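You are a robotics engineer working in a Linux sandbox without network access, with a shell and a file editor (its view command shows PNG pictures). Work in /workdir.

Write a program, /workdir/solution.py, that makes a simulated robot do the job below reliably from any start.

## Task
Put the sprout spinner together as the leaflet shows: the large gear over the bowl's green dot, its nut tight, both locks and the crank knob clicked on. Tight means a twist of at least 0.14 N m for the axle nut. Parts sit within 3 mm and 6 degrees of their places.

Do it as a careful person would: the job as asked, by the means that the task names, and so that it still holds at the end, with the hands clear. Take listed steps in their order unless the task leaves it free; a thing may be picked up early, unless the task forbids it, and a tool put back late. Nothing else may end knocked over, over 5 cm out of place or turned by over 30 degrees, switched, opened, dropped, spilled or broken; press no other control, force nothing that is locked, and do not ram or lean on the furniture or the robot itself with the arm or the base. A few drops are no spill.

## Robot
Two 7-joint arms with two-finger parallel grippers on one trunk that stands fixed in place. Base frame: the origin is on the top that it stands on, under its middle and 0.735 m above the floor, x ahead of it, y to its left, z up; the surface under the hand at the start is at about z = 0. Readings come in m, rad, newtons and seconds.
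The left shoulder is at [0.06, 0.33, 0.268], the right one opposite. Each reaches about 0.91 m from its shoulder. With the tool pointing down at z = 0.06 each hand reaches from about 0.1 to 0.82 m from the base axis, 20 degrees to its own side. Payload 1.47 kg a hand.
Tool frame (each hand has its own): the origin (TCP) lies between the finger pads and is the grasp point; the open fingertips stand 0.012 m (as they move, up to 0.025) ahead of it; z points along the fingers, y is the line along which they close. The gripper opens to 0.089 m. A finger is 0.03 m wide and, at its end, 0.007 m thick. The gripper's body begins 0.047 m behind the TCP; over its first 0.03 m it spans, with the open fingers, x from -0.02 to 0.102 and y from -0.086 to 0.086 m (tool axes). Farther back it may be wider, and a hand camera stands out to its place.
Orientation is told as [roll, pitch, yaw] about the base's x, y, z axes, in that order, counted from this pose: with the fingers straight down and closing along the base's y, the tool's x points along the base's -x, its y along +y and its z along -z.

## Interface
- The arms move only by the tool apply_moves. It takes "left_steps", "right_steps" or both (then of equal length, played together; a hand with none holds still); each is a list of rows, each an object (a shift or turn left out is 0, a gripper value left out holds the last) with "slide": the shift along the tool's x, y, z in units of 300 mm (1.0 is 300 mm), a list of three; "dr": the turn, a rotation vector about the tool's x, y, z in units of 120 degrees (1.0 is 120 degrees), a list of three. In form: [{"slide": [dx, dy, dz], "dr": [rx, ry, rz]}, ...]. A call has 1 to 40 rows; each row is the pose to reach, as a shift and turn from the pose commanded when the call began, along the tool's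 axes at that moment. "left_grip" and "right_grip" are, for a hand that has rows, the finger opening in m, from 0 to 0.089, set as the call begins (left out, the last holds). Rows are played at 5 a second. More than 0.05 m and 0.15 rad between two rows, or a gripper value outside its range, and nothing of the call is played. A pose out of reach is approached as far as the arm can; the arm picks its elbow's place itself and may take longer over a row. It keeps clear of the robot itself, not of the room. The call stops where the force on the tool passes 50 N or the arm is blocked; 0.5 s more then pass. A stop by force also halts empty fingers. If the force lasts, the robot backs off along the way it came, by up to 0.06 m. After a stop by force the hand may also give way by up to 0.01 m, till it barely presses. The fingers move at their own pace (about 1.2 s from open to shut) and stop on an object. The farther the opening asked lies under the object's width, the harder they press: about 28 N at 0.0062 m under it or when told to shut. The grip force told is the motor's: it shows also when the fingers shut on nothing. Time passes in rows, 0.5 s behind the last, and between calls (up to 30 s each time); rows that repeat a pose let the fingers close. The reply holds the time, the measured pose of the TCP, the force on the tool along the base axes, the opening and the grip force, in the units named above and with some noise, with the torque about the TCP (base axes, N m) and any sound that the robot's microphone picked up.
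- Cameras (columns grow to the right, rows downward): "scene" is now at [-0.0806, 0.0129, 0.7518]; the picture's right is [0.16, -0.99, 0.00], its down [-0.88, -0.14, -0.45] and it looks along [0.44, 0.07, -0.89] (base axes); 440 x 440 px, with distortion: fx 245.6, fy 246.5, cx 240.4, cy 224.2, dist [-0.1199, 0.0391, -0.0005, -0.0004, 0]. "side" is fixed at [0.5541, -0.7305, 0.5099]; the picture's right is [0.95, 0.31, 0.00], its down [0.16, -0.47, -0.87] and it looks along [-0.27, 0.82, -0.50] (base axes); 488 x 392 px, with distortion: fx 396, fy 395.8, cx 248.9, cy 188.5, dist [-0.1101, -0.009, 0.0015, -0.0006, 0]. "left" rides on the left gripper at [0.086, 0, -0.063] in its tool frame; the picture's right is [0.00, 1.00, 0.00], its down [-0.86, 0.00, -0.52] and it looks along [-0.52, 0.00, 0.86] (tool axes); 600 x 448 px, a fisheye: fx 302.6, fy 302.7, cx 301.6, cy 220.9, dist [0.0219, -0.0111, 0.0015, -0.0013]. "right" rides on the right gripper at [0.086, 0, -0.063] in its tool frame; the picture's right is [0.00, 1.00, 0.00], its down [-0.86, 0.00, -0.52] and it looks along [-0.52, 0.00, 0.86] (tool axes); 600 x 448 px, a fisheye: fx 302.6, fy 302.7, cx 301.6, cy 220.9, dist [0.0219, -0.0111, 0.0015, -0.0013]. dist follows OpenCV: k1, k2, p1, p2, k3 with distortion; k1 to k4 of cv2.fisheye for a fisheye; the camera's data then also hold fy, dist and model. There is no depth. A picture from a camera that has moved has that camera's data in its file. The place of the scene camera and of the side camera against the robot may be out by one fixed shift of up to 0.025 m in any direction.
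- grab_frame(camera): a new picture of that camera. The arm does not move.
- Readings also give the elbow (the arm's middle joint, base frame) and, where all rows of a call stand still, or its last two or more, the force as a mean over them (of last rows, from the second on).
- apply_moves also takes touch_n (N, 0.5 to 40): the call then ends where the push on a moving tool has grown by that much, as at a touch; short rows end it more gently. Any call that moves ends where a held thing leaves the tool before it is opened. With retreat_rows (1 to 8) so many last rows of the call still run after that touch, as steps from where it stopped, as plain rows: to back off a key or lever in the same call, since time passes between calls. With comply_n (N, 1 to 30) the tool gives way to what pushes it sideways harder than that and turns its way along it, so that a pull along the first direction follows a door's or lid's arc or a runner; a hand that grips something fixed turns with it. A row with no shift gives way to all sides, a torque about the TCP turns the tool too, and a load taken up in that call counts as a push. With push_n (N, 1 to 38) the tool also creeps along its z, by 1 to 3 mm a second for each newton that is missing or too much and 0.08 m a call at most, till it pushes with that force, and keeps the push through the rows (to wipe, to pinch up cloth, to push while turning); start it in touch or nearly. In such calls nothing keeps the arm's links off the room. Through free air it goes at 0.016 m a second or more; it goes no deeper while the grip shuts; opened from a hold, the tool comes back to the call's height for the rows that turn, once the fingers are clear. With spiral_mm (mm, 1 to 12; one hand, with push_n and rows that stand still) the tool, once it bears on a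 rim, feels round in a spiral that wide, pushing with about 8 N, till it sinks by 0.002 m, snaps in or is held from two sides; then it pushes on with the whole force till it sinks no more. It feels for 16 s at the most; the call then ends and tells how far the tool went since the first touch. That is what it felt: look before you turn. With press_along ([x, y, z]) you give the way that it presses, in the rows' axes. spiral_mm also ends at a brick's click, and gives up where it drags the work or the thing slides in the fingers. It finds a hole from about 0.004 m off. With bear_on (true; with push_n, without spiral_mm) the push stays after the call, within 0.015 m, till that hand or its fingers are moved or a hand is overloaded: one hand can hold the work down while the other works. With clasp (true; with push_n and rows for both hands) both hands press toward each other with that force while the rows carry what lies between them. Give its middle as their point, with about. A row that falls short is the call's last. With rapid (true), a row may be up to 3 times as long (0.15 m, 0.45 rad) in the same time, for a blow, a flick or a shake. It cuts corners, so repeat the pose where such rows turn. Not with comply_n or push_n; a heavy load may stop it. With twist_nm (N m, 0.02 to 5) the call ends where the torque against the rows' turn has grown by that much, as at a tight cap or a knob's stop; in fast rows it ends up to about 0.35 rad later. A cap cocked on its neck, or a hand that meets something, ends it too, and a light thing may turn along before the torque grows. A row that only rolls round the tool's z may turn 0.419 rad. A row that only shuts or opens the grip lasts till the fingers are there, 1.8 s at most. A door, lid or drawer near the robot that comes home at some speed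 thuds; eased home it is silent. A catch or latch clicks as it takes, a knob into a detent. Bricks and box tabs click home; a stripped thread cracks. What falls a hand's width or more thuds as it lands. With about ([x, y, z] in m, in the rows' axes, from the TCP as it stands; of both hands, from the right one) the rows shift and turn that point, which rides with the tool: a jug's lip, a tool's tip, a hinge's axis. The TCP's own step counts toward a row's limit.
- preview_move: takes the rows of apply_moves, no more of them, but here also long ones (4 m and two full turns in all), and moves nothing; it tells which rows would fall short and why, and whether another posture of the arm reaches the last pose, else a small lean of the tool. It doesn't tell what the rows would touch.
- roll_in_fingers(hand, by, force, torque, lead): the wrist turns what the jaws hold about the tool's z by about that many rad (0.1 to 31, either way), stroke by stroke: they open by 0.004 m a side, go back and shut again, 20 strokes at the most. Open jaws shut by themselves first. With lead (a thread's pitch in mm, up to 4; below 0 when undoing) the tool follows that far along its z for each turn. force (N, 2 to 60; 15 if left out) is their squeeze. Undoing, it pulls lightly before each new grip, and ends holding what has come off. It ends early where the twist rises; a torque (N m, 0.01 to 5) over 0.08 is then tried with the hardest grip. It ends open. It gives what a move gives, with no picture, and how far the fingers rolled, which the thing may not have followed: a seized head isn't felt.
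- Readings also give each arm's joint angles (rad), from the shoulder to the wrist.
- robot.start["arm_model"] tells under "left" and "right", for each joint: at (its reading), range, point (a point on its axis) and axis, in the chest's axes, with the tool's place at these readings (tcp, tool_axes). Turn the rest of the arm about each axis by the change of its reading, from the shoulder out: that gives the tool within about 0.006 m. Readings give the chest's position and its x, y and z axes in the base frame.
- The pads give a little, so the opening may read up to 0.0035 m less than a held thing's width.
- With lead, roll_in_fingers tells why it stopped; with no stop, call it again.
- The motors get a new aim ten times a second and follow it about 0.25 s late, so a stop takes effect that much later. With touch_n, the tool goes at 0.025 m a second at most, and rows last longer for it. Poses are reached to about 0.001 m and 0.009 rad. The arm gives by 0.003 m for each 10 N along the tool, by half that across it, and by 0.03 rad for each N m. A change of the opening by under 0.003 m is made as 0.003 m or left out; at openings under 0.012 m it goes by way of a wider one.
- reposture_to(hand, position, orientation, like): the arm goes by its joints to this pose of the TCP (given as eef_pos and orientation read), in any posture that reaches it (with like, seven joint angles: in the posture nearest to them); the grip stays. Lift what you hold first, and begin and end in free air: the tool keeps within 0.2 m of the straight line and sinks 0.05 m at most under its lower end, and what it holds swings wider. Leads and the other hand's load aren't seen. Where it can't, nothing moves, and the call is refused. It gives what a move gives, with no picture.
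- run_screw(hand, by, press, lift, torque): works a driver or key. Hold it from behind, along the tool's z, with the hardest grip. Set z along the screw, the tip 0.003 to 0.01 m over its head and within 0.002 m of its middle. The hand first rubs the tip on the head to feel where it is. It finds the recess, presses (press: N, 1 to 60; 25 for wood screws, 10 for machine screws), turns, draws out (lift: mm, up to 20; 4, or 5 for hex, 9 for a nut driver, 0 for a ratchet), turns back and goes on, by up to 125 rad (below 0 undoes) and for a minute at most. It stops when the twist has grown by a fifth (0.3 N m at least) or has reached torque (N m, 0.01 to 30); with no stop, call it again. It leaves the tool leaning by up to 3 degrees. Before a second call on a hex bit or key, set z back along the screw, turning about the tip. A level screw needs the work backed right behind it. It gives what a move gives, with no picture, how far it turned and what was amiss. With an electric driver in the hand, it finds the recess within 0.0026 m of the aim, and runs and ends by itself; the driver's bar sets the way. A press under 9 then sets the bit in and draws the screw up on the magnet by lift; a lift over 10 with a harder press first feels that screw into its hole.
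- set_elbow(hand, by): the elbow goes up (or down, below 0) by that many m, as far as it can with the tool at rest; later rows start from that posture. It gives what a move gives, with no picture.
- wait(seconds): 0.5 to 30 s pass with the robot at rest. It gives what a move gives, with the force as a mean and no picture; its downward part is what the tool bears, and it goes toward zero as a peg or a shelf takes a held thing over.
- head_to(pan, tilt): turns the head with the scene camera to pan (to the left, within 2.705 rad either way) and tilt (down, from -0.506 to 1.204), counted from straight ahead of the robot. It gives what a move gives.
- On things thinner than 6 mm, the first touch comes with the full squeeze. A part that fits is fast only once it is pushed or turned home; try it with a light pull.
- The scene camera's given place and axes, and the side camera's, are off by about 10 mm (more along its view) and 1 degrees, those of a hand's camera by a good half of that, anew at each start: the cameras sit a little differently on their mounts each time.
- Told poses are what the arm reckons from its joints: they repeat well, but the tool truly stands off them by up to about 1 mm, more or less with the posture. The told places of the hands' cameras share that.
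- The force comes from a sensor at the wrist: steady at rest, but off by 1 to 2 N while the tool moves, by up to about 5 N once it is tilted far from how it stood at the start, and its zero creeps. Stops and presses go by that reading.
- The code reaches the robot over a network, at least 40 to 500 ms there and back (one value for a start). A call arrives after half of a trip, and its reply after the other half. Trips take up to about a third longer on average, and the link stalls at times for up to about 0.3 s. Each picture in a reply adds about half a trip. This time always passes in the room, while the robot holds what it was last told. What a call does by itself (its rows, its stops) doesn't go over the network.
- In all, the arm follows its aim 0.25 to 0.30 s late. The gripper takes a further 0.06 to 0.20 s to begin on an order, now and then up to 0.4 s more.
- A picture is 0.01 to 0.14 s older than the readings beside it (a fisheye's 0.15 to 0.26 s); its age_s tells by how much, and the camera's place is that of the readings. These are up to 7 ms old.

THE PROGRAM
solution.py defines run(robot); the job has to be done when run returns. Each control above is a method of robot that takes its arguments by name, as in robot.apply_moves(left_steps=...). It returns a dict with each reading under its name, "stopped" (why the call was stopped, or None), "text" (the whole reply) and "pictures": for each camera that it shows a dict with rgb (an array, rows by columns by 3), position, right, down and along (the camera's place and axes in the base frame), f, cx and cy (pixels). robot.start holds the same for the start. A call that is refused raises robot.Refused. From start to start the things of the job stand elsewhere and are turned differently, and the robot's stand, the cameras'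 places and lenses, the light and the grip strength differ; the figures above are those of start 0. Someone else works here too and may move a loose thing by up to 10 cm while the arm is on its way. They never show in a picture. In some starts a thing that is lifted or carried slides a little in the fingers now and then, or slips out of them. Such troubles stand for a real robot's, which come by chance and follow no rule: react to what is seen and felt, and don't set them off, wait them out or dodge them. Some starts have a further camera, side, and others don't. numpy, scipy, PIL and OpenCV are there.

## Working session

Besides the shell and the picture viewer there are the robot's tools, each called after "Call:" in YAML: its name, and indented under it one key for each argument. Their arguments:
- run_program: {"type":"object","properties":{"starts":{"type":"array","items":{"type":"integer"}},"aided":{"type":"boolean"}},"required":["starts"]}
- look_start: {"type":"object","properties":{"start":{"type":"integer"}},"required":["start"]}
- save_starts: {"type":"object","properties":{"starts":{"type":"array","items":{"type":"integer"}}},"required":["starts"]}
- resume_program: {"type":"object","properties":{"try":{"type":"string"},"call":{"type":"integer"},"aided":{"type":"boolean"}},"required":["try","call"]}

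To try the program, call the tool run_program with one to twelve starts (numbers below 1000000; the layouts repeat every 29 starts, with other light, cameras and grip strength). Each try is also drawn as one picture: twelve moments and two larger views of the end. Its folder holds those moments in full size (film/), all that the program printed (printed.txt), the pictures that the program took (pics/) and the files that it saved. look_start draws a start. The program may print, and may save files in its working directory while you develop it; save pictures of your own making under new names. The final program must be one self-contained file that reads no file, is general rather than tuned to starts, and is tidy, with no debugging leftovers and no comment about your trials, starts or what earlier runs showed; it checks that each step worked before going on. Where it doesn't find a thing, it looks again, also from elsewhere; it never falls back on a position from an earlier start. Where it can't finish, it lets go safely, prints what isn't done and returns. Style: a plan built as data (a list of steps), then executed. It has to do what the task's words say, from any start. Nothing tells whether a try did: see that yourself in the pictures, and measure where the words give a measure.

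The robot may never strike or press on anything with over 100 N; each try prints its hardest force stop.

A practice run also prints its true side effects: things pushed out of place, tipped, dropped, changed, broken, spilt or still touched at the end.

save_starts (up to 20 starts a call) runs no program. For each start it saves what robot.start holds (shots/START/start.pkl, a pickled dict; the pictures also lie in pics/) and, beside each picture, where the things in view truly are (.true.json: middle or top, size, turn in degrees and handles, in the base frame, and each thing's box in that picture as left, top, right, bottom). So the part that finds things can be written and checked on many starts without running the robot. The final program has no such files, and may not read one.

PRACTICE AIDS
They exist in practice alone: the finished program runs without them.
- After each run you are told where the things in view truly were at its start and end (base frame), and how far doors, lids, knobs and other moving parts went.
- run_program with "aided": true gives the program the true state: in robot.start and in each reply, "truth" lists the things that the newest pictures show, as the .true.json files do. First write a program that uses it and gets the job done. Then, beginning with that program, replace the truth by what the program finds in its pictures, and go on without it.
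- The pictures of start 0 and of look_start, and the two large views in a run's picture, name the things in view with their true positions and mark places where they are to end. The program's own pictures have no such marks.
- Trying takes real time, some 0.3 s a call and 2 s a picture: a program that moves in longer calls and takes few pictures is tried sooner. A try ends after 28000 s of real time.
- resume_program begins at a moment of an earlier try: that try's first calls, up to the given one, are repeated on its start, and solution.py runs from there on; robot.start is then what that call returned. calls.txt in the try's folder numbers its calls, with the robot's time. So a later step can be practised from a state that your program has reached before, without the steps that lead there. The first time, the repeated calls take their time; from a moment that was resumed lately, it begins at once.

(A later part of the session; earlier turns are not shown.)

View /workdir/view/m.png

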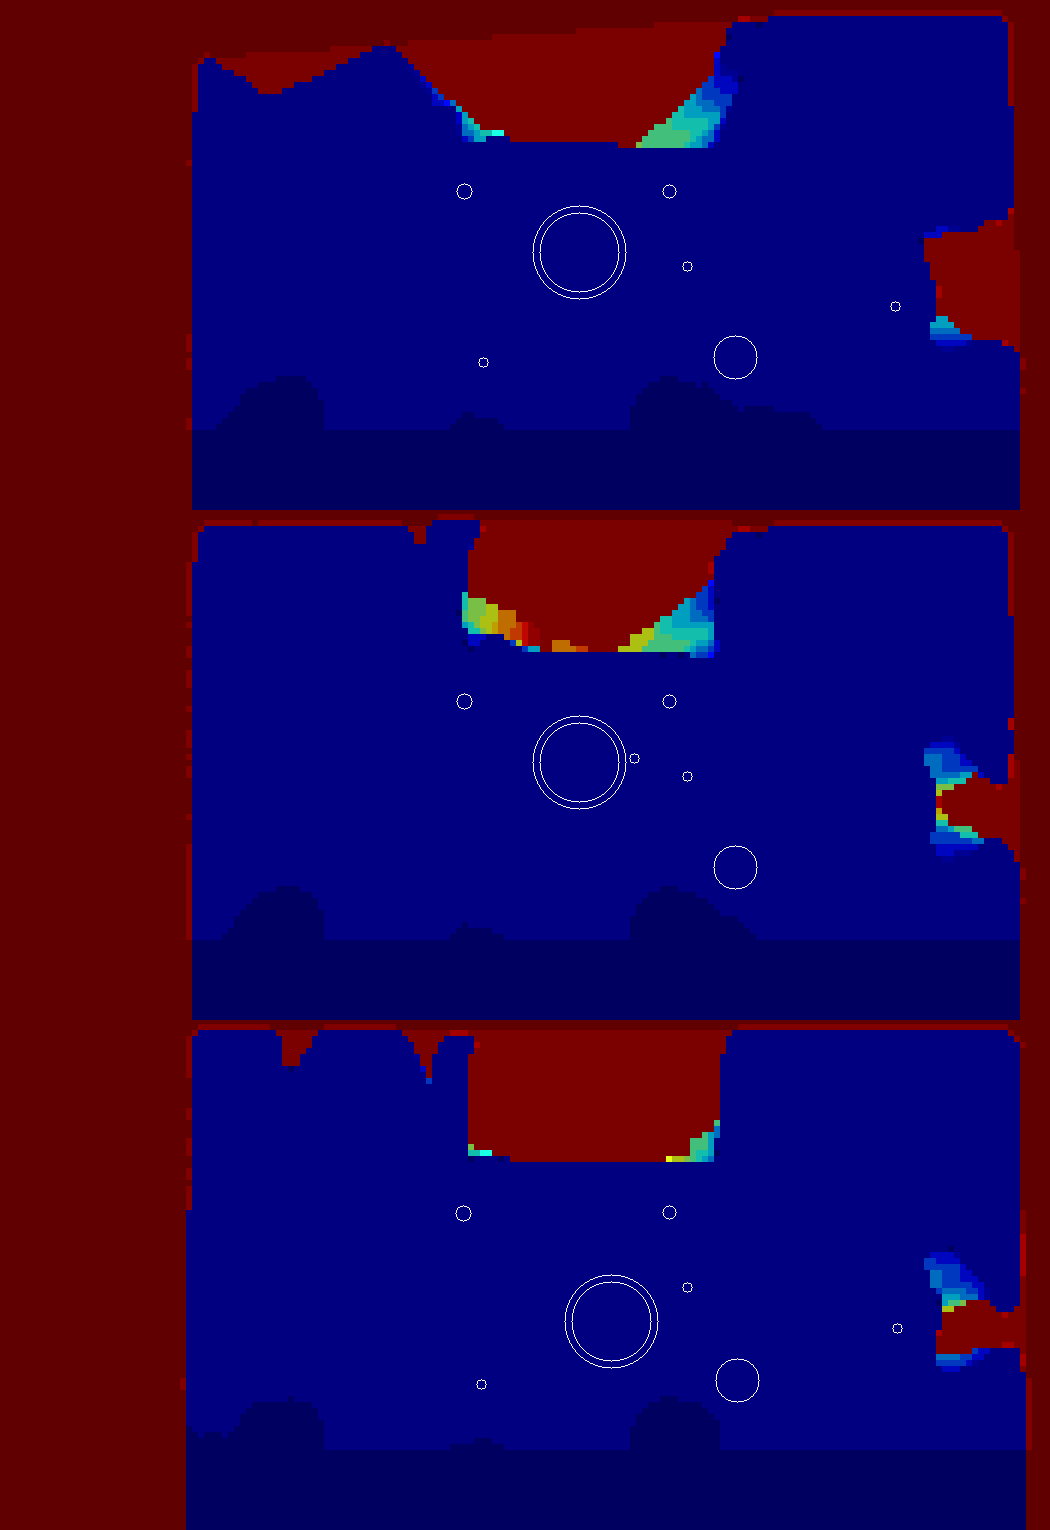

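```bash
cd /workdir; wc -l dev/src/*.py; cat dev/src/80_looking.py
```

```text
    39 dev/src/00_head.py
   170 dev/src/10_geometry.py
   119 dev/src/20_kinematics.py
   168 dev/src/30_parts.py
   138 dev/src/40_views.py
   176 dev/src/50_fitting.py
   175 dev/src/55_finding.py
    68 dev/src/60_room.py
   361 dev/src/70_motion.py
   180 dev/src/75_grips.py
   286 dev/src/80_looking.py
   395 dev/src/85_handling.py
    54 dev/src/90_plan.py
  2329 total
# ---------------------------------------------------------------- looking

TABLE_LOW, TABLE_HIGH = np.array([-0.06, -1.05]), np.array([0.66, 1.05])
SURE, LIKELY, PLAUSIBLE = 0.42, 0.33, 0.27
STRAIGHT_DOWN = 0.54
SEARCH_RADIUS = 0.13


def from_above(directions):
    return 2 * ramp(directions[:, 2], 0.99, 0.8) + 3 * ramp(directions[:, 2], 0.8, 0.5)


def from_aside(views, point, elevation=52 * DEG):
    """A cost for directions of view that prefers a slant and a new side."""
    def cost(directions):
        nearest = np.max([directions @ unit(view.eye - point) for view in views], 0)
        return 3 * abs(np.arcsin(directions[:, 2]) - elevation) + 6 * ramp(nearest, math.cos(40 * DEG), math.cos(15 * DEG))
    return cost


def from_near(direction):
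    return lambda directions: 8 * (1 - directions @ unit(direction))


def facing_wall(outward):
    return lambda directions: 20 * ramp(directions @ outward, 0.55, 0.05)


def look_at(space, point, distance, preference, thing=None):
    """A picture of a point from whichever free hand gets one most easily, with a `preference` for where from."""
    options = []
    for arm, farther in itertools.product([arm for arm in space.arms if not arm.load], (0, 0.05, 0.11, 0.17)):
        tools = arm.facing(point, distance + farther, circle(18)[:, None], STRAIGHT_DOWN + 0.27 * np.arange(-3, 3))
        directions = unit(place_of(tools @ arm.lens) - point)
        sight = point + directions[:, None] * np.linspace(0.03, distance, 12)[:, None]
        sight = np.concatenate([sight, np.zeros(sight.shape[:-1] + (1,))], -1)
        free = np.minimum(space.clearance(sight, [thing]), apart(sight, space.columns))
        whim = min(space.failures, 3) * space.dice.random(len(tools))
        options.append((arm, tools, preference(directions) + 15 * farther + 3 * ramp(free, 0.012, 0) + whim))
    return space.snap(space.reach_best(options))


def view_of(space, thing, view):
    """The view less all that may hide the thing: parts mounted after it, and others that are nearer to the camera."""
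    below = (space.mounted if space.on_spinner(thing) else []) + [thing]
    below = below[:below.index(thing) + 1]
    hiders = [other for other in space.parts if other not in below and (
        other in space.mounted and thing in space.mounted or length(other.middle - view.eye) < length(thing.middle - view.eye))]
    bowl = next((other for other in below if other.kind is BOWL), None)
    return view.without(hiders, bowl if bowl is not thing and thing.middle[2] < BOWL.height + 0.01 else None)


def look_twice(space, thing):
    """A picture of a thing from above and one from aside."""
    distance = 0.15 + 0.6 * thing.kind.radius
    views = [look_at(space, thing.middle, distance, from_above, thing)]
    return views + [look_at(space, thing.middle, distance, from_aside(views, thing.middle), thing)]


def photograph_table(space):
    """Overlapping pictures of the whole table, taken from the hands along a line ahead of the robot, each time another."""
    ahead, span, views = next(space.search_lines), GROUND[space.room.table][:, 1], []
    for aside in (0.42, 0.2, 0, -0.2, -0.42):
        point = np.array([ahead, (span.min() + span.max()) / 2 + aside, 0])
        azimuths = (np.arange(-40, 41, 20) + np.array([[0], [180]])).reshape(-1, 1) * DEG
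        options = [(arm, arm.facing(point, 0.44, azimuths, np.array([0.4, STRAIGHT_DOWN])), 0) for arm in space.arms]
        with contextlib.suppress(Blocked):
            views.append(space.snap(space.reach_best(options)))
            views[-1].learn_cast(WORK_STRIP)
    if len(views) < 3:
        raise Trouble('the hands get too few pictures of the table')
    return views


def nearest_views(views, point):
    return sorted(views, key=lambda view: length(view.eye - point) + 1 - view.sees(point + 0.03 * heading(circle(8))).mean())


def promise(space, kind, place):
    """From 0 to 1: less for a place inside something else, behind the arms, or where a close look has led to nothing."""
    looks = sum(length((place - empty)[:2]) < 0.03 for empty in space.empty_places)
    free = ramp(space.room.distance(place[None])[0], -0.012, 0.025) if kind.small else 1
    return free * ramp(place[0], 0, 0.06) * 0.25 ** looks


def take_stock(space, kind):
    """Lists one more loose part of a kind, at a rough pose, if one shows in the pictures of the whole table."""
    views = [view.without(space.parts) for view in space.overview]
    candidates = sorted([(likeness * promise(space, kind, place), place) for likeness, place in
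                         sightings(kind, views, TABLE_LOW, TABLE_HIGH)[:12]], key=lambda candidate: -candidate[0])
    best, best_merit = None, 0.015
    for likeness, place in candidates[:4 if kind.small else 8]:
        if likeness * 0.8 > best_merit:
            found = recognise(kind, place, nearest_views(views, place)[:1], space.boards)
            merit = likeness * found.quality ** 0.7 * (kind.small or kind.colour != 'white' or found.quality > 0.24)
            if merit > best_merit:
                best, best_merit = found, merit
    if best:
        space.parts.append(Thing(kind, best.pose))


def chart_table(space):
    """Finds the boards and the missing parts in the pictures of the whole table, and charts what else stands there."""
    missing = list(PARTS)
    for thing in space.parts:
        missing.remove(thing.kind)
    space.boards = space.boards or find_boards(space.overview, TABLE_LOW, TABLE_HIGH)
    for kind in [kind for kind in missing if not kind.small]:
        take_stock(space, kind)
    space.room = Room(space.overview, space.parts + space.boards, space.room)
    for kind in [kind for kind in missing if kind.small]:
        take_stock(space, kind)


def search_table(space):
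    """Strikes off the loose parts that have no tries left, and looks over the table if any part is missing."""
    for thing in space.loose:
        if thing.tries <= 0:
            space.parts.remove(thing)
            space.empty_places.append(thing.middle)
    if space.room and not space.room.rough and len(space.parts) < len(PARTS):
        space.overview = photograph_table(space)
        chart_table(space)


def first_look(space):
    """Charts the room from the pictures at the start, and then the table from the hands."""
    cameras = {arm.name: arm.camera for arm in space.arms}
    views = [View(picture, cameras.get(name) or Camera(), space.start_balls)
             for name, picture in space.link.robot.start['pictures'].items()]
    for view in views:
        view.learn_cast(WORK_STRIP)
    space.room = Room(views, [])
    for arm in space.arms:
        arm.set_fingers(WIDEST)
    space.overview = photograph_table(space)
    chart_table(space)


def calibrate(space, arm, bowl):
    """Learns how a hand's camera sits on its mount, from pictures of the bowl taken while the hand turns above it."""
    out = (bowl.middle - arm.base) * [1, 1, 0]
    place = arm.base + unit(out) * np.clip(length(out), 0.3, 0.6) + 0.215 * Z
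    azimuths = angle_about(Z, X, -out) + np.array([-2.3, -0.77, 0.77, 2.3]) * np.sign(arm.q[6] or 1)
    stops = [pose(turn(Z, azimuth + np.array([0, -0.2, 0.2])) @ FINGERS_DOWN, place) for azimuth in azimuths]
    views = []
    for tools in stops + [arm.facing(place_of(bowl.pose) + BOWL.height * Z, 0.17, circle(12), STRAIGHT_DOWN)]:
        with contextlib.suppress(Blocked):
            views.append(space.snap(space.reach_best([(arm, tools, 0)])))
    far = [view for view in space.overview if view.camera is arm.camera]
    for group, reaches in ((views, (16, 12, 8, 6, 5)), (views + far, (3, 2, 2, 1.5))):
        bowl.pose = fit(BOWL, bowl.pose, group, slack(8, 0, 0, 5), reaches, camera=arm.camera).pose
        for view in views + far:
            view.mask_robot()
    if len(views) < 3 or min(fit(BOWL, bowl.pose, [view], slack(0.5), (2, 2)).quality for view in views) < PLAUSIBLE:
        arm.camera.mount = pose()
        raise Lost(bowl, f'the {arm.name} camera does not show it where it was')
    return place_of(fit(BOWL, bowl.pose, views, slack(8, 0, 0, 5), FINE).pose)


def calibrate_cameras(space):
    """Calibrates both hands, shifts their told places so that they agree on where the bowl is, and charts the table anew."""
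    bowl = next_part(space, BOWL)
    places = np.array([calibrate(space, arm, bowl) for arm in space.arms])
    if length(places[0] - places[1]) > 6 * MM:
        raise Lost(bowl, 'the hands do not agree on where it is')
    for arm, place in zip(space.arms, places):
        arm.camera.offset = places.mean(0) - place
    space.parts, space.boards = [bowl], []
    chart_table(space)


def next_part(space, kind, near=np.zeros(3)):
    """The loose part of a kind that is nearest to a place. One that is not on the table may have fallen into the spinner."""
    if not any(thing.kind is kind for thing in space.loose):
        if not space.mounted:
            raise Trouble(f'the {kind.name} is not in sight')
        space.parts.append(Thing(kind, shift(0.05 * Z) @ space.mounted[0].pose, fallen=True))
    return min([thing for thing in space.loose if thing.kind is kind], key=lambda thing: length(thing.middle - near))


def fits_nearby(space, thing, views):
    """Fits of a loose part: where it was last seen, anywhere near on the table, and then in or on the spinner."""
    kind, middle = thing.kind, thing.middle
    if thing.bottom > 3 * BOARD_TOP or space.on_spinner(thing):
        yield refine(kind, thing.pose, [view_of(space, thing, view) for view in views], slack(3, 4, 8, 10))
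    others = [other for other in space.parts if other is not thing]
    table = [view.without([other for other in others if other.kind is kind
                           or length(other.middle - view.eye) < length(middle - view.eye)]) for view in views]
    level = min(middle[2], BOARD_TOP + kind.extent) + 3 * MM if kind.height < 0.05 else None
    places = [place for _, place in sightings(kind, table, middle - SEARCH_RADIUS, middle + SEARCH_RADIUS, level)[:3]]
    places.sort(key=lambda place: length(place - middle))
    if not places or length((places[0] - middle)[:2]) > 5 * MM:
        places.insert(0, middle)
    for place in places:
        yield recognise(kind, place, table, space.boards)
    if len(views) > 1 and space.mounted and length((middle - space.mounted[0].middle)[:2]) < 0.1 + SEARCH_RADIUS:
        hiders = [other for other in others if other.kind is kind or other not in space.mounted]
        yield recognise_aloft(kind, space.mounted[0].middle, [view.without(hiders) for view in views])


def best_nearby(space, thing, views):
    """The first sure fit of a loose part or, failing one, the best."""
    best = Fit(thing.pose)
    for found in fits_nearby(space, thing, views):
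        best = max(best, found, key=lambda other: other.quality)
        if best.quality > SURE:
            break
    return best


def check_neighbours(space, thing, views):
    """Brings the poses of the loose parts round a thing up to date."""
    for other in space.loose:
        if other is not thing and length(other.middle - thing.middle) < 0.2:
            showing = [view for view in views if view_of(space, other, view).sees(other.middle)[0]]
            if showing and max(coverage(other.kind, other.pose, view) for view in showing) < 0.3:
                found = best_nearby(space, other, showing)
                if found.quality > SURE:
                    other.pose = found.pose


def locate(space, thing):
    """Sets a loose part's pose from close pictures, looking from farther off while it does not show."""
    kind, distance = thing.kind, 0.15 + 0.6 * thing.kind.radius
    needed = PLAUSIBLE if kind.colour == 'black' or space.failures > 3 else LIKELY
    for wider in (0.14 * thing.fallen, 0.1, 0):
        views = []
        for _ in range(2):
            preference = from_aside(views, thing.middle) if views else from_above
            views.append(look_at(space, thing.middle, distance + wider, preference, thing))
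            found = best_nearby(space, thing, views)
            if found.quality > PLAUSIBLE:
                thing.pose, wider = found.pose, 0
        thing.fallen = False
        if found.quality > needed and all(
                fit(kind, thing.pose, [view_of(space, thing, view)], slack(0.5, 0.5), (2, 2)).quality > 0.18 for view in views):
            check_neighbours(space, thing, views)
            return find_open_end(space, thing, views) if kind is LOCK else None
    raise Lost(thing, 'it is not where it was seen')


def find_open_end(space, thing, views):
    """Turns a lock's pose end for end if its bore shows at the top, looking along it if neither end shows."""
    for _ in range(3):
        evidence = hole_evidence(thing.kind, thing.pose, [view_of(space, thing, view) for view in views])
        if abs(evidence) > 0.4:
            thing.pose = thing.pose @ about(thing.kind.middle, spin(X, math.pi * (evidence < 0)))
            return
        axis, fresh = axis_of(thing.pose), from_aside(views, thing.middle, 40 * DEG)
        views.append(look_at(space, thing.middle, 0.15, lambda d: fresh(d) + 8 * (1 - abs(d @ axis)), thing))
    raise Trouble(f'the ends of the {thing.kind.name} cannot be told apart')


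def dot_place(T):
    """Where a pose of the bowl has the green dot, and the way that its wall faces there."""
    return carry(T, GREEN_DOT), unit(-T[:3, 1] - 0.18 * Z)


def dot_evidence(space, bowl, T, view):
    """Up to 1 where a view shows the green dot where this pose of the bowl has it, down to -1 where it shows none."""
    spot, outward = dot_place(T)
    view = view.without([thing for thing in space.parts if thing is not bowl and dot(thing.middle - spot, outward) > 0])
    patch = carry(T, GREEN_DOT + np.array(list(itertools.product(range(-6, 7, 2), [0], range(-6, 7, 2)))) * MM)
    green = ramp((sample(view.colour('green'), view.project(patch)) > 0.5).mean(), 0.02, 0.2)
    facing = unit(view.eye - spot) @ outward
    return view.sees(patch).all() * (green * ramp(facing, 0, 0.1) - (1 - green) * ramp(facing, 0.1, 0.4))


def find_green_dot(space):
    """Finds the bowl, with its pose turned so that the green dot is where GREEN_DOT says."""
    bowl = next_part(space, BOWL)
    locate(space, bowl)
    near, far = sorted([bowl.pose, bowl.pose @ spin(Z, math.pi)], key=lambda T: carry(T, GREEN_DOT)[0])
    evidence = 0
    for T, sign in ((near, 1), (far, -1)):
        spot, outward = dot_place(T)
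        view = look_at(space, spot, 0.18, facing_wall(outward), bowl)
        if fit(BOWL, T, [view], slack(1, 0, 0, 1), FINE).quality < 0.2:
            raise Trouble('the bowl is not where it was seen')
        evidence += sign * dot_evidence(space, bowl, T, view)
        if evidence > 0.6:
            break
    if abs(evidence) < 0.6:
        raise Trouble('the green dot does not show on either side of the bowl')
    bowl.pose, space.mounted = near if evidence > 0 else far, [bowl]
```

```bash
cd /workdir; cat dev/src/60_room.py; cat dev/src/90_plan.py
```

```text
# ---------------------------------------------------------------- the room

CELL = 0.01
CORNER = np.array([-0.5, -1.2, 0])
GROUND = np.moveaxis(np.indices((140, 240, 1))[..., 0], 0, -1) * CELL + CORNER
WORK_STRIP = GROUND[(abs(GROUND[..., 0] - 0.3) < 0.2) & (abs(GROUND[..., 1]) < 0.7)]
ROBOT_HALF_WIDTH = 0.465
TALLEST = 0.29
FAR = 0.08

FLANGE = Kind('flange', 'white', (rod(0, 14, 67),))
POLE = Kind('pole', 'black', (rod(0, 130, 50), rod(50, 130, 1, core=(110, 28)), rod(130, 800, 35, 120, at=(-20, 0))))
POLE_BALLS = np.array([(0, 0, z, 50) for z in range(10, 400, 40)] + [(x, 0, 90, 48) for x in (-90, -45, 45, 90)]) * MM


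def cell_of(points):
    return (points - CORNER) / CELL


def bare_ground(view, things):
    """For each cell of the ground, whether the view has it in sight, and whether it shows table or a known thing."""
    known = sum(view.silhouette(thing.kind.solids + thing.kind.metal, thing.pose, 6) for thing in things) > 0
    uv = view.project(GROUND)
    seen = sample(view.seen, uv) > 0.99
    return seen, seen & (sample(np.maximum(view.colour('bare'), known), uv) > 0.4)


def main_patches(mask):
    patches, _ = ndimage.label(mask)
    sizes = np.bincount(patches.ravel())
    return mask & (sizes > 0.2 * sizes[1:].max(initial=0))[patches]


class Room:
    """What stands on and round the table besides the known things, carved out along the lines of sight to bare table.

    Walls are taken to rise wherever the table ends. The first chart is rough, and each later one adds to the last.
    """

    def __init__(self, views, things, earlier=None):
        self.rough = earlier is None
        seen, bare = zip(*(bare_ground(view, things) for view in views))
        table = ndimage.binary_opening(ndimage.binary_closing(2 * np.sum(bare, 0) > np.sum(seen, 0)), iterations=2)
        self.table = main_patches(table & (GROUND[..., 0] > 0.05))
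        if not self.table.any():
            raise Trouble('the table is not in view')
        raised = ndimage.binary_opening(~self.table & (GROUND[..., 0] > 0.14), np.ones((5, 5)))
        heights = TALLEST * ndimage.binary_dilation(raised, mask=~self.table, iterations=3)
        for view, mask in zip(views, bare):
            landings = (mask & self.table).astype(np.float32)
            for z in np.arange(0.02, min(TALLEST, view.eye[2] - 0.05), 0.02):
                landing = view.eye + (GROUND + z * Z - view.eye) * view.eye[2] / (view.eye[2] - z)
                heights = np.where(sample(landings, cell_of(landing)[..., 1::-1]) > 0.99, np.minimum(heights, z), heights)
        heights = ndimage.grey_closing(ndimage.grey_opening(heights, 2), 3)
        self.heights = np.where(self.within_walls(0.04 if self.rough else 0.01), heights, 1.0)
        if earlier and not earlier.rough:
            self.table, self.heights = self.table | earlier.table, np.minimum(self.heights, earlier.heights)
        levels = np.arange(0, TALLEST + 0.2, CELL)
        self.field = (ndimage.distance_transform_edt(self.heights[..., None] <= levels) - 0.5) * CELL

    def within_walls(self, margin):
        x, y = GROUND[..., 0], GROUND[..., 1]
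        hull = cv2.fillConvexPoly(np.zeros(x.shape, np.uint8), cv2.convexHull(np.int32(np.argwhere(self.table)[:, ::-1])), 1)
        hull[x[:, 0] < 0.35] = hull[abs(x[:, 0] - 0.25) < 0.1].any(0)
        return (cv2.erode(hull, disk(margin / CELL)) > 0) | (abs(y) < ROBOT_HALF_WIDTH) & (x < 0.5)

    def distance(self, points):
        return ndimage.map_coordinates(self.field, np.moveaxis(cell_of(points), -1, 0), order=1, mode='nearest')
# ---------------------------------------------------------------- the plan

ATTEMPTS = 10


@dataclass(frozen=True)
class Step:
    text: str
    action: object
    arguments: tuple = ()


def fitting(text, *seat, **more):
    return Step(text, mount, (Seat(*seat, **more),))


PLAN = [
    Step('look over the table', first_look),
    Step('calibrate the hand cameras', calibrate_cameras),
    Step('find the bowl and its green dot', find_green_dot),
    fitting('basket onto the centre pin', BASKET, BOWL, (0, 0), (120, 24, 10), rest),
    fitting('drive disc onto the basket', DISC, BOWL, (0, 0), (120, 71, 64), rest),
    fitting('lid on, its axle over the green dot', LID, BOWL, (0, 0), (130, 110, 85.6), rest),
    fitting('click the first lock on', LOCK, LID, EARS[0], (125, 103, 92), click, travel=1.5),
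    fitting('click the second lock on', LOCK, LID, EARS[1], (125, 103, 92), click, travel=1.5),
    fitting('small gear onto the shaft', SMALL_GEAR, LID, (0, 0), (132, 110, 90), rest, sweep=35),
    fitting('large gear onto the axle', LARGE_GEAR, LID, AXLE, (135, 115, 90), rest, sweep=8),
    fitting('screw the nut tight', NUT, LID, AXLE, (135, 115, 111), screw_tight, sweep=45, travel=6.5),
    fitting('click the knob onto the crank pin', KNOB, LARGE_GEAR, CRANK, (155, 111, 99.5), click, travel=1.5),
    Step('take the hands clear', withdraw),
]


def carry_out(space, step):
    """Tries a step, clearing up after each failure and searching for what is lost. Tells whether it was done."""
    for space.failures in range(ATTEMPTS):
        try:
            recover(space)
            search_table(space)
            step.action(space, *step.arguments)
            return True
        except Exception as trouble:
            print(f'{step.text}: {trouble}')
    return False


def run(robot):
    space = Workspace(robot)
    for index, step in enumerate(PLAN):
        if not carry_out(space, step):
            give_up(space)
            print('Not done:', '; '.join(step.text for step in PLAN[index:]))
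            return
    print('The spinner is put together.')
```

```bash
cd /workdir; cat dev/src/85_handling.py
```

```text
# ---------------------------------------------------------------- handling parts

GUARD_FORCE, LIGHT_PUSH = 6, 4
NUT_TORQUE, NUT_LEAD, NUT_LEAST_TURNS = 0.19, 1.0, 3


@dataclass(frozen=True)
class Seat:
    """Where and how a part is fitted: on which `host`, and `at` which place of it in millimetres.

    `heights` are those of the part's foot above the table, in millimetres: where it clears all that is mounted, where
    it may first touch, and where pushing lightly leaves it. `sweep` is how many degrees it is turned to and fro to
    find its way in. `finish` makes it fast and lets go of it, which takes it down by `travel` more.
    """
    kind: Kind
    host: Kind
    at: tuple
    heights: tuple
    finish: object
    sweep: float = 0
    travel: float = 0

    @property
    def tolerance(self):
        """How far off its height the part may seem, and still be in and not caught on something."""
        return min((self.heights[1] - self.heights[2]) / 2, 4.5) * MM

    def pose(self, space):
        host = levelled(space.mounted_part(self.host).pose)
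        T = host @ shift(np.array([*self.at, self.heights[2]]) * MM - host[2, 3] * Z)
        return meshed(T, space.mounted_part(SMALL_GEAR).pose) if self.kind is LARGE_GEAR else T

    def site(self, space):
        return Site(self.pose(space), (self.heights[0] - self.heights[2]) * MM, self.sweep * DEG, self.finish is screw_tight)


def meshed(large, small):
    """The large gear's pose, turned so that its teeth pass between those of the small one."""
    toward = angle_about(Z, X, place_of(large - small))
    phase = (yaw_of(small) - toward) * SMALL_GEAR.teeth + (yaw_of(large) - toward - math.pi) * LARGE_GEAR.teeth
    return large @ spin(Z, wrap(math.pi - phase) / LARGE_GEAR.teeth)


def pick_up(space, thing, arm, band, tool):
    kind, grip, lift = thing.kind, inverse(thing.pose) @ tool, present_site(space, thing).lift
    arm.set_fingers(band.ajar)
    space.travel(arm, backed(tool), [tool])
    found = fit(kind, thing.pose, [view_of(space, thing, space.snap(arm))], slack(1, 0.3, 1, 0.5), (4, *FINE))
    if found.quality < 0.2 or length(carry(found.pose, kind.middle) - thing.middle) > 4 * MM:
        raise Trouble(f'the {kind.name} is no longer where it was')
    tool, thing.pose = found.pose @ grip, found.pose
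    space.setbacks.append((arm, backed(tool)))
    if arm.feel_to(tool @ shift(-0.012 * Z), 5 * MM, GUARD_FORCE) or arm.feel_to(tool, 2 * MM, GUARD_FORCE):
        raise Trouble(f'the fingers met something on their way to the {kind.name}')
    arm.settle(tool)
    if length(place_of(arm.tool - tool)) > 2.5 * MM:
        raise Trouble(f'the fingers do not get to the {kind.name}')
    arm.set_fingers(0)
    if not -3.5 * MM < arm.gap - band.shut < 3.5 * MM:
        raise Trouble(f'the fingers did not shut on the {kind.name} as they should')
    space.setbacks.pop()
    arm.load, arm.band, arm.hold, arm.grip = thing, band, centred(kind, band, inverse(arm.tool) @ thing.pose), grip
    if arm.feel_to(shift(lift * Z) @ arm.tool, 5 * MM, 2 * GUARD_FORCE):
        raise Trouble(f'the {kind.name} does not lift')


def centred(kind, band, hold):
    """A part's pose in the tool, as the pads leave it: its band midway between them and flat against them."""
    middle = np.array([*band.at, np.mean(band.z)]) * MM
    flat = unit(axis_of(hold) * [1, 0, 1])
    R = Rotation.from_rotvec(np.cross(axis_of(hold), flat)).as_matrix() @ hold[:3, :3]
    if kind.eared:
        R = turn(flat, wrap(angle_about(flat, R[:, 1], Y), math.pi)) @ R
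    return pose(R, carry(hold, middle) * [1, 0, 1] - R @ middle)


def check_hold(arm, view):
    """Corrects the pose of the held part by what the hand's own camera shows of it, by much only on good evidence.

    The part can slide down and swing between the pads, but only a large one shows its swing.
    """
    thing, closing = arm.load, arm.tool[:3, 1]
    axes = np.c_[np.cross(closing, axis_of(thing.pose)), closing, axis_of(thing.pose)]

    def moved(start, aside, down, swing, reaches):
        leeway = np.array([aside, 0.1, down, 0.1, 0.2 if thing.kind.small else swing, 2 if thing.kind.teeth else 1e-3])
        guess = shift(-start * MM * Z) @ thing.pose
        return fit(thing.kind, guess, [view], leeway * np.repeat([MM, DEG], 3), (*reaches, *FINE), axes)

    near = moved(0, 0.7, 0.8, 1, (4,))
    far = max((moved(start, 1, 4, 4, (12, 8, 5)) for start in ((0, 5, 10) if thing.kind.wide else (0,))),
              key=lambda found: found.quality)
    found = far if far.quality > 1.3 * near.quality else near
    if found.quality > PLAUSIBLE:
        thing.pose, arm.hold = found.pose, inverse(arm.tool) @ found.pose


def placings(space, arm, site):
    """The poses that the held part may have at a site, and a cost for each."""
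    kind = arm.load.kind
    frames = alike(kind, site.pose)
    if kind not in (LID, LARGE_GEAR):
        frames = frames @ spin(Z, angle_about(Z, arm.grip[:3, 1], Y))
    return frames, site.costs(space, arm.load, arm.band, [arm], frames @ arm.grip)[0]


def carry_to(space, arm, site):
    """Brings the held part to above a site, and gives the pose that it is to have there."""
    frames, costs = placings(space, arm, site)
    above = shift(site.lift * Z) @ frames @ inverse(arm.hold)
    space.reach_best([(arm, above, costs)], then=lambda tool: [shift(-site.lift * Z) @ tool, backed(tool)])
    return frames[np.argmin([arm.miss(tool) for tool in above])]


def let_go(arm):
    """Opens the fingers a little, draws the hand back along them, and opens them wide."""
    thing, arm.load = arm.load, None
    arm.set_fingers(arm.band.ajar if thing else min(arm.gap + 12 * MM, WIDEST))
    arm.feel_to(backed(arm.tool), 5 * MM, 2 * GUARD_FORCE)
    arm.set_fingers(WIDEST)


def put_down(space, arm, site):
    target = carry_to(space, arm, site)
    check_hold(arm, space.snap(arm))
    tool = target @ inverse(arm.hold)
    if not arm.feel_to(shift(6 * MM * Z) @ tool, 5 * MM, GUARD_FORCE):
        arm.feel_to(shift(-4 * MM * Z) @ tool, 0.8 * MM, 2)
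    let_go(arm)


def move_spinner(space, T):
    """Slides and turns all that is mounted so that the spinner's body comes to a pose, or to that pose turned round."""
    body = spinner_body(space).pose
    motion = shift(place_of(T - body) * [1, 1, 0]) @ about(place_of(body), spin(Z, wrap(yaw_of(T) - yaw_of(body), math.pi)))
    for thing in space.mounted:
        thing.pose = motion @ thing.pose


def spinner_body(space):
    """The part to know the spinner's place by: its lid if that is on, and else its bowl."""
    return [thing for thing in space.mounted if thing.kind.eared][-1]


def check_spinner(space, view):
    """Tells whether a view shows the spinner where it was, and corrects its place a little, the more the steeper the view."""
    body = spinner_body(space)
    found = fit(body.kind, body.pose, [view_of(space, body, view)], slack(1.5, 0.7, 0.1, 0.5), (5, *FINE))
    change = untwist(inverse(body.pose) @ found.pose)
    if found.quality < LIKELY or found.share_seen < 0.1 or length(change[:2]) > 3.5 * MM:
        return False
    trust = 0.7 * ramp(unit(view.eye - carry(body.pose, body.kind.rings[0].centre))[2], 0.25, 0.6)
    move_spinner(space, body.pose @ twist(trust * change))
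    return True


def find_spinner(space):
    """Finds the spinner anew with a free hand."""
    body, top = spinner_body(space), [thing for thing in space.mounted if thing.kind.wide][-1]
    for search in (False, True, True):
        if search:
            view, centre = look_at(space, top.middle, 0.36, from_above, top), top.middle
            for _, place in sightings(top.kind, [view], centre - 0.2, centre + 0.2, top.pose[2, 3] + top.kind.rings[0].z * MM)[:1]:
                move_spinner(space, shift(place - centre) @ body.pose)
        views = [view_of(space, body, view) for view in look_twice(space, body)]
        found = refine(body.kind, scan(body.kind, [body.pose], views, 2.5 * MM), views, slack(3, 0.1, 0.1, 10))
        if found.quality > PLAUSIBLE:
            return move_spinner(space, found.pose)
    raise Trouble('the spinner is not in sight')


def find_crank_pin(space):
    """Sets the turn of the large gear from pictures that show its crank pin beyond doubt."""
    gear, views = space.mounted_part(LARGE_GEAR), []
    for lean in (0.15, 0, 0.35, -0.3):
        view = look_at(space, carry(gear.pose, np.r_[CRANK, 21] * MM), 0.16, from_near(Z + lean * gear.pose[:3, 0]), gear)
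        views.append(view_of(space, gear, view))
        found = refine(LARGE_GEAR, gear.pose, views, slack(1, 0.5, 0.5, 5), rough=False)
        if found.quality < PLAUSIBLE:
            find_spinner(space)
            views.clear()
            continue
        second, best = np.sort(mark_evidence(LARGE_GEAR, found.pose, views)[1])[-2:]
        if best > max(1.5, 1.4 * second):
            gear.pose = levelled(found.pose)
            return
    if not space.on_spinner(next_part(space, KNOB)):
        raise Trouble('the crank pin does not show')


def slide_on(arm, seat, target):
    """Lowers the held part onto its seat, feeling for the way in where it does not go by itself; False if there is none."""
    def tool_at(height):
        return shift(Z * (height - target[2, 3])) @ target @ inverse(arm.hold)

    def short():
        return arm.load.pose[2, 3] - target[2, 3]

    def turn_to(angle):
        now = angle_about(Z, tool_at(0)[:3, 1], arm.tool[:3, 1])
        arm.press(LIGHT_PUSH, list(about(place_of(target), spin(Z, np.linspace(0, angle - now, 11)[1:])) @ arm.tool))

    ready = tool_at(seat.heights[1] * MM + 4 * MM)
    arm.go(tool_at(arm.load.pose[2, 3]))
    if arm.feel_to(ready, 5 * MM, GUARD_FORCE):
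        return False
    arm.settle(ready)
    arm.feel_to(tool_at(target[2, 3] - MM), MM, 3)
    turning = [functools.partial(turn_to, share * seat.sweep * DEG) for share in (0.5, 1, 0.3, -0.4, -1, 0) if seat.kind.teeth]
    spiral = functools.partial(arm.press, 10, spiral_mm=4)
    for tactic in [functools.partial(arm.press, LIGHT_PUSH), *turning, spiral, *turning]:
        before = short()
        tactic()
        while -7 * MM < short() < before - 1.5 * MM:
            before = short()
            arm.press(LIGHT_PUSH)
        if short() < seat.tolerance:
            return short() > -7 * MM
    return False


def rest(space, arm):
    arm.press(8)
    let_go(arm)


def push_till_click(space, arm, thing, forces):
    """Pushes ever harder till one more part has clicked on. The push leans toward the arm's base, since the arm gives
    outward, and toward the middle of the bowl, which would else tip."""
    outward = (thing.middle - space.mounted[0].middle) * [1, 1, 0]
    lean = 0.2 * arm.tool[2, 2] * unit((thing.middle - arm.base) * [1, 1, 0]) - 0.15 * unit(outward) * ramp(length(outward), 0.06, 0.09)
    before = space.link.clicks
    for force in forces:
        if space.link.clicks <= before:
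            arm.press(force, lean=lean)


def push_with_fingertips(space, thing):
    tools = pose(turn(Z, circle(24)) @ FINGERS_DOWN, carry(thing.pose, thing.kind.height * Z) + (fingertip(0) + 0.035) * Z)
    arm = space.reach_best([(arm, tools, 0) for arm in space.arms], then=lambda tool: [shift(-0.035 * Z) @ tool])
    start = min(tools, key=arm.miss)
    arm.set_fingers(0)
    arm.settle(start)
    if arm.feel_to(shift(-0.04 * Z) @ start, 2 * MM, 3):
        push_till_click(space, arm, thing, (18, 25, 33))
    arm.go(start)
    arm.set_fingers(WIDEST)


def click(space, arm):
    """Pushes the part home: in the grip, and then with the shut fingertips on its top if it is not fast."""
    thing, wanted = arm.load, space.clicks_wanted + 1
    if space.link.clicks < wanted:
        push_till_click(space, arm, thing, (14, 18, 22))
    let_go(arm)
    for _ in range(2):
        if space.link.clicks < wanted:
            push_with_fingertips(space, thing)
    if space.link.clicks < wanted:
        raise Trouble(f'the {thing.kind.name} does not click')


def secure(space):
    """Clicks on again any part that was heard to pop off."""
    for thing in [thing for thing in space.mounted if thing.kind in CLICKING] * 2:
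        if space.link.clicks < space.clicks_wanted:
            push_with_fingertips(space, thing)
    if space.link.clicks < space.clicks_wanted:
        raise Trouble('a part that was clicked on has come loose')


def screw_tight(space, arm):
    """Turns the nut down till it takes the torque. One that binds within its first turns is undone again."""
    arm.load, rolled = None, 0
    for _ in range(4):
        text = arm.command('roll_in_fingers', hand=arm.name, by=25, lead=NUT_LEAD, torque=NUT_TORQUE)['text']
        rolled += float(re.search(r'fingers rolled: *([-\d.]+)', text)[1])
        if 'rose to the torque' in text and rolled > NUT_LEAST_TURNS * 2 * math.pi:
            return let_go(arm)
    arm.command('roll_in_fingers', hand=arm.name, by=-min(rolled + 3, 25), lead=-NUT_LEAD)
    raise Trouble('the nut does not screw down tight')


def seated_fit(space, thing):
    """The fit of a mounted part in new pictures, which is higher up if the part has caught on something."""
    views = [view_of(space, thing, view) for view in look_twice(space, thing)]
    found = refine(thing.kind, thing.pose, views, slack(1, 0.7, 0.5, 5), rough=False)
    raised = max((refine(thing.kind, shift(height * MM * Z) @ thing.pose, views, slack(1.5, 2, 2, 5), rough=False)
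                  for height in (6, 10, 14, 19)), key=lambda other: other.quality)
    return raised if raised.quality > max(1.25 * found.quality, PLAUSIBLE) else found


def inspect(space, thing, dragged):
    """Looks whether a part that counts as mounted sits in its place, and makes it a loose part again if not."""
    for searched in (dragged, True):
        if searched:
            with contextlib.suppress(Trouble):
                find_spinner(space)
        found = seated_fit(space, thing)
        if found.quality > 0.2 and length(place_of(found.pose - thing.pose)) < 3.5 * MM:
            if thing.kind.eared:
                move_spinner(space, found.pose)
            thing.pose = pose(turn(Z, yaw_of(found.pose)), place_of(thing.pose))
            return
    space.mounted.remove(thing)
    thing.pose, thing.fallen = (found.pose, False) if found.quality > PLAUSIBLE else (thing.pose, True)
    raise Trouble(f'the {thing.kind.name} does not sit in its place')


def fetch(space, seat):
    """Gets a part into a hand with a grip that suits its seat, by way of the table where it needs a new grip."""
    thing = next_part(space, seat.kind, place_of(seat.pose(space)))
    thing.tries -= 1
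    for _ in range(4):
        locate(space, thing)
        seat_site = seat.site(space)
        arm, band, tool, site = next_move(space, thing, seat_site)
        pick_up(space, thing, arm, band, tool)
        if site is seat_site:
            return arm
        put_down(space, arm, site)
    raise Trouble(f'the {seat.kind.name} was put down too often')


def aim(space, arm, seat):
    """Brings the held part to above its seat, checks on both, and gives the pose that the part is to have."""
    for searched in (False, True):
        target = inverse(seat.pose(space)) @ carry_to(space, arm, seat.site(space))
        view = space.snap(arm)
        check_hold(arm, view)
        if check_spinner(space, view) or searched:
            return seat.pose(space) @ target
        find_spinner(space)


def lift_clear(arm):
    arm.feel_to(shift(max(0.135 - arm.load.bottom, 0.01) * Z) @ arm.tool, 5 * MM, 2 * GUARD_FORCE)


def mount(space, seat):
    """Brings a part to its seat, fits it and checks it: by sight, unless its click or its torque has told."""
    secure(space)
    if seat.kind is KNOB:
        find_crank_pin(space)
    arm = fetch(space, seat)
    thing = arm.load
    for last in (False, True):
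        target = aim(space, arm, seat)
        if slide_on(arm, seat, target):
            break
        lift_clear(arm)
        if last:
            raise Trouble(f'the {seat.kind.name} does not go onto its seat')
    drag = place_of(thing.pose - target) * [1, 1, 0]
    dragged = length(drag) > 2.5 * MM
    if dragged and seat.host is not LARGE_GEAR:
        move_spinner(space, shift(drag) @ spinner_body(space).pose)
    seat.finish(space, arm)
    thing.pose = pose(turn(Z, yaw_of(thing.pose)), place_of(seat.pose(space)) - seat.travel * MM * Z)
    space.mounted.append(thing)
    if seat.finish is rest:
        inspect(space, thing, dragged)
    elif dragged:
        with contextlib.suppress(Trouble):
            find_spinner(space)


def withdraw(space):
    """Takes both hands well away from the spinner."""
    secure(space)
    for arm in space.arms:
        if not space.make_way(arm, np.array([[*space.mounted[0].middle, 0.16]])):
            print(f'The {arm.name} hand stays near the spinner.')


def recover(space):
    """Leaves both hands empty and clear, with what they held lying on the table."""
    for arm in space.arms:
        if arm.load:
            lift_clear(arm)
            put_down(space, arm, min(resting_sites(space, arm.load),
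                                     key=lambda site: placings(space, arm, site)[1].min() + 2 * tilt_of(site.pose)))
        elif space.room and arm.gap < WIDEST - 4 * MM:
            let_go(arm)


def give_up(space):
    """Sets down whatever is still held: on a free spot or else straight below."""
        recover(space)
    for arm in space.arms:
        if arm.load:
            with contextlib.suppress(Trouble):
                arm.feel_to(shift(-arm.load.bottom * Z) @ arm.tool, 3 * MM, 3)
                let_go(arm)
```

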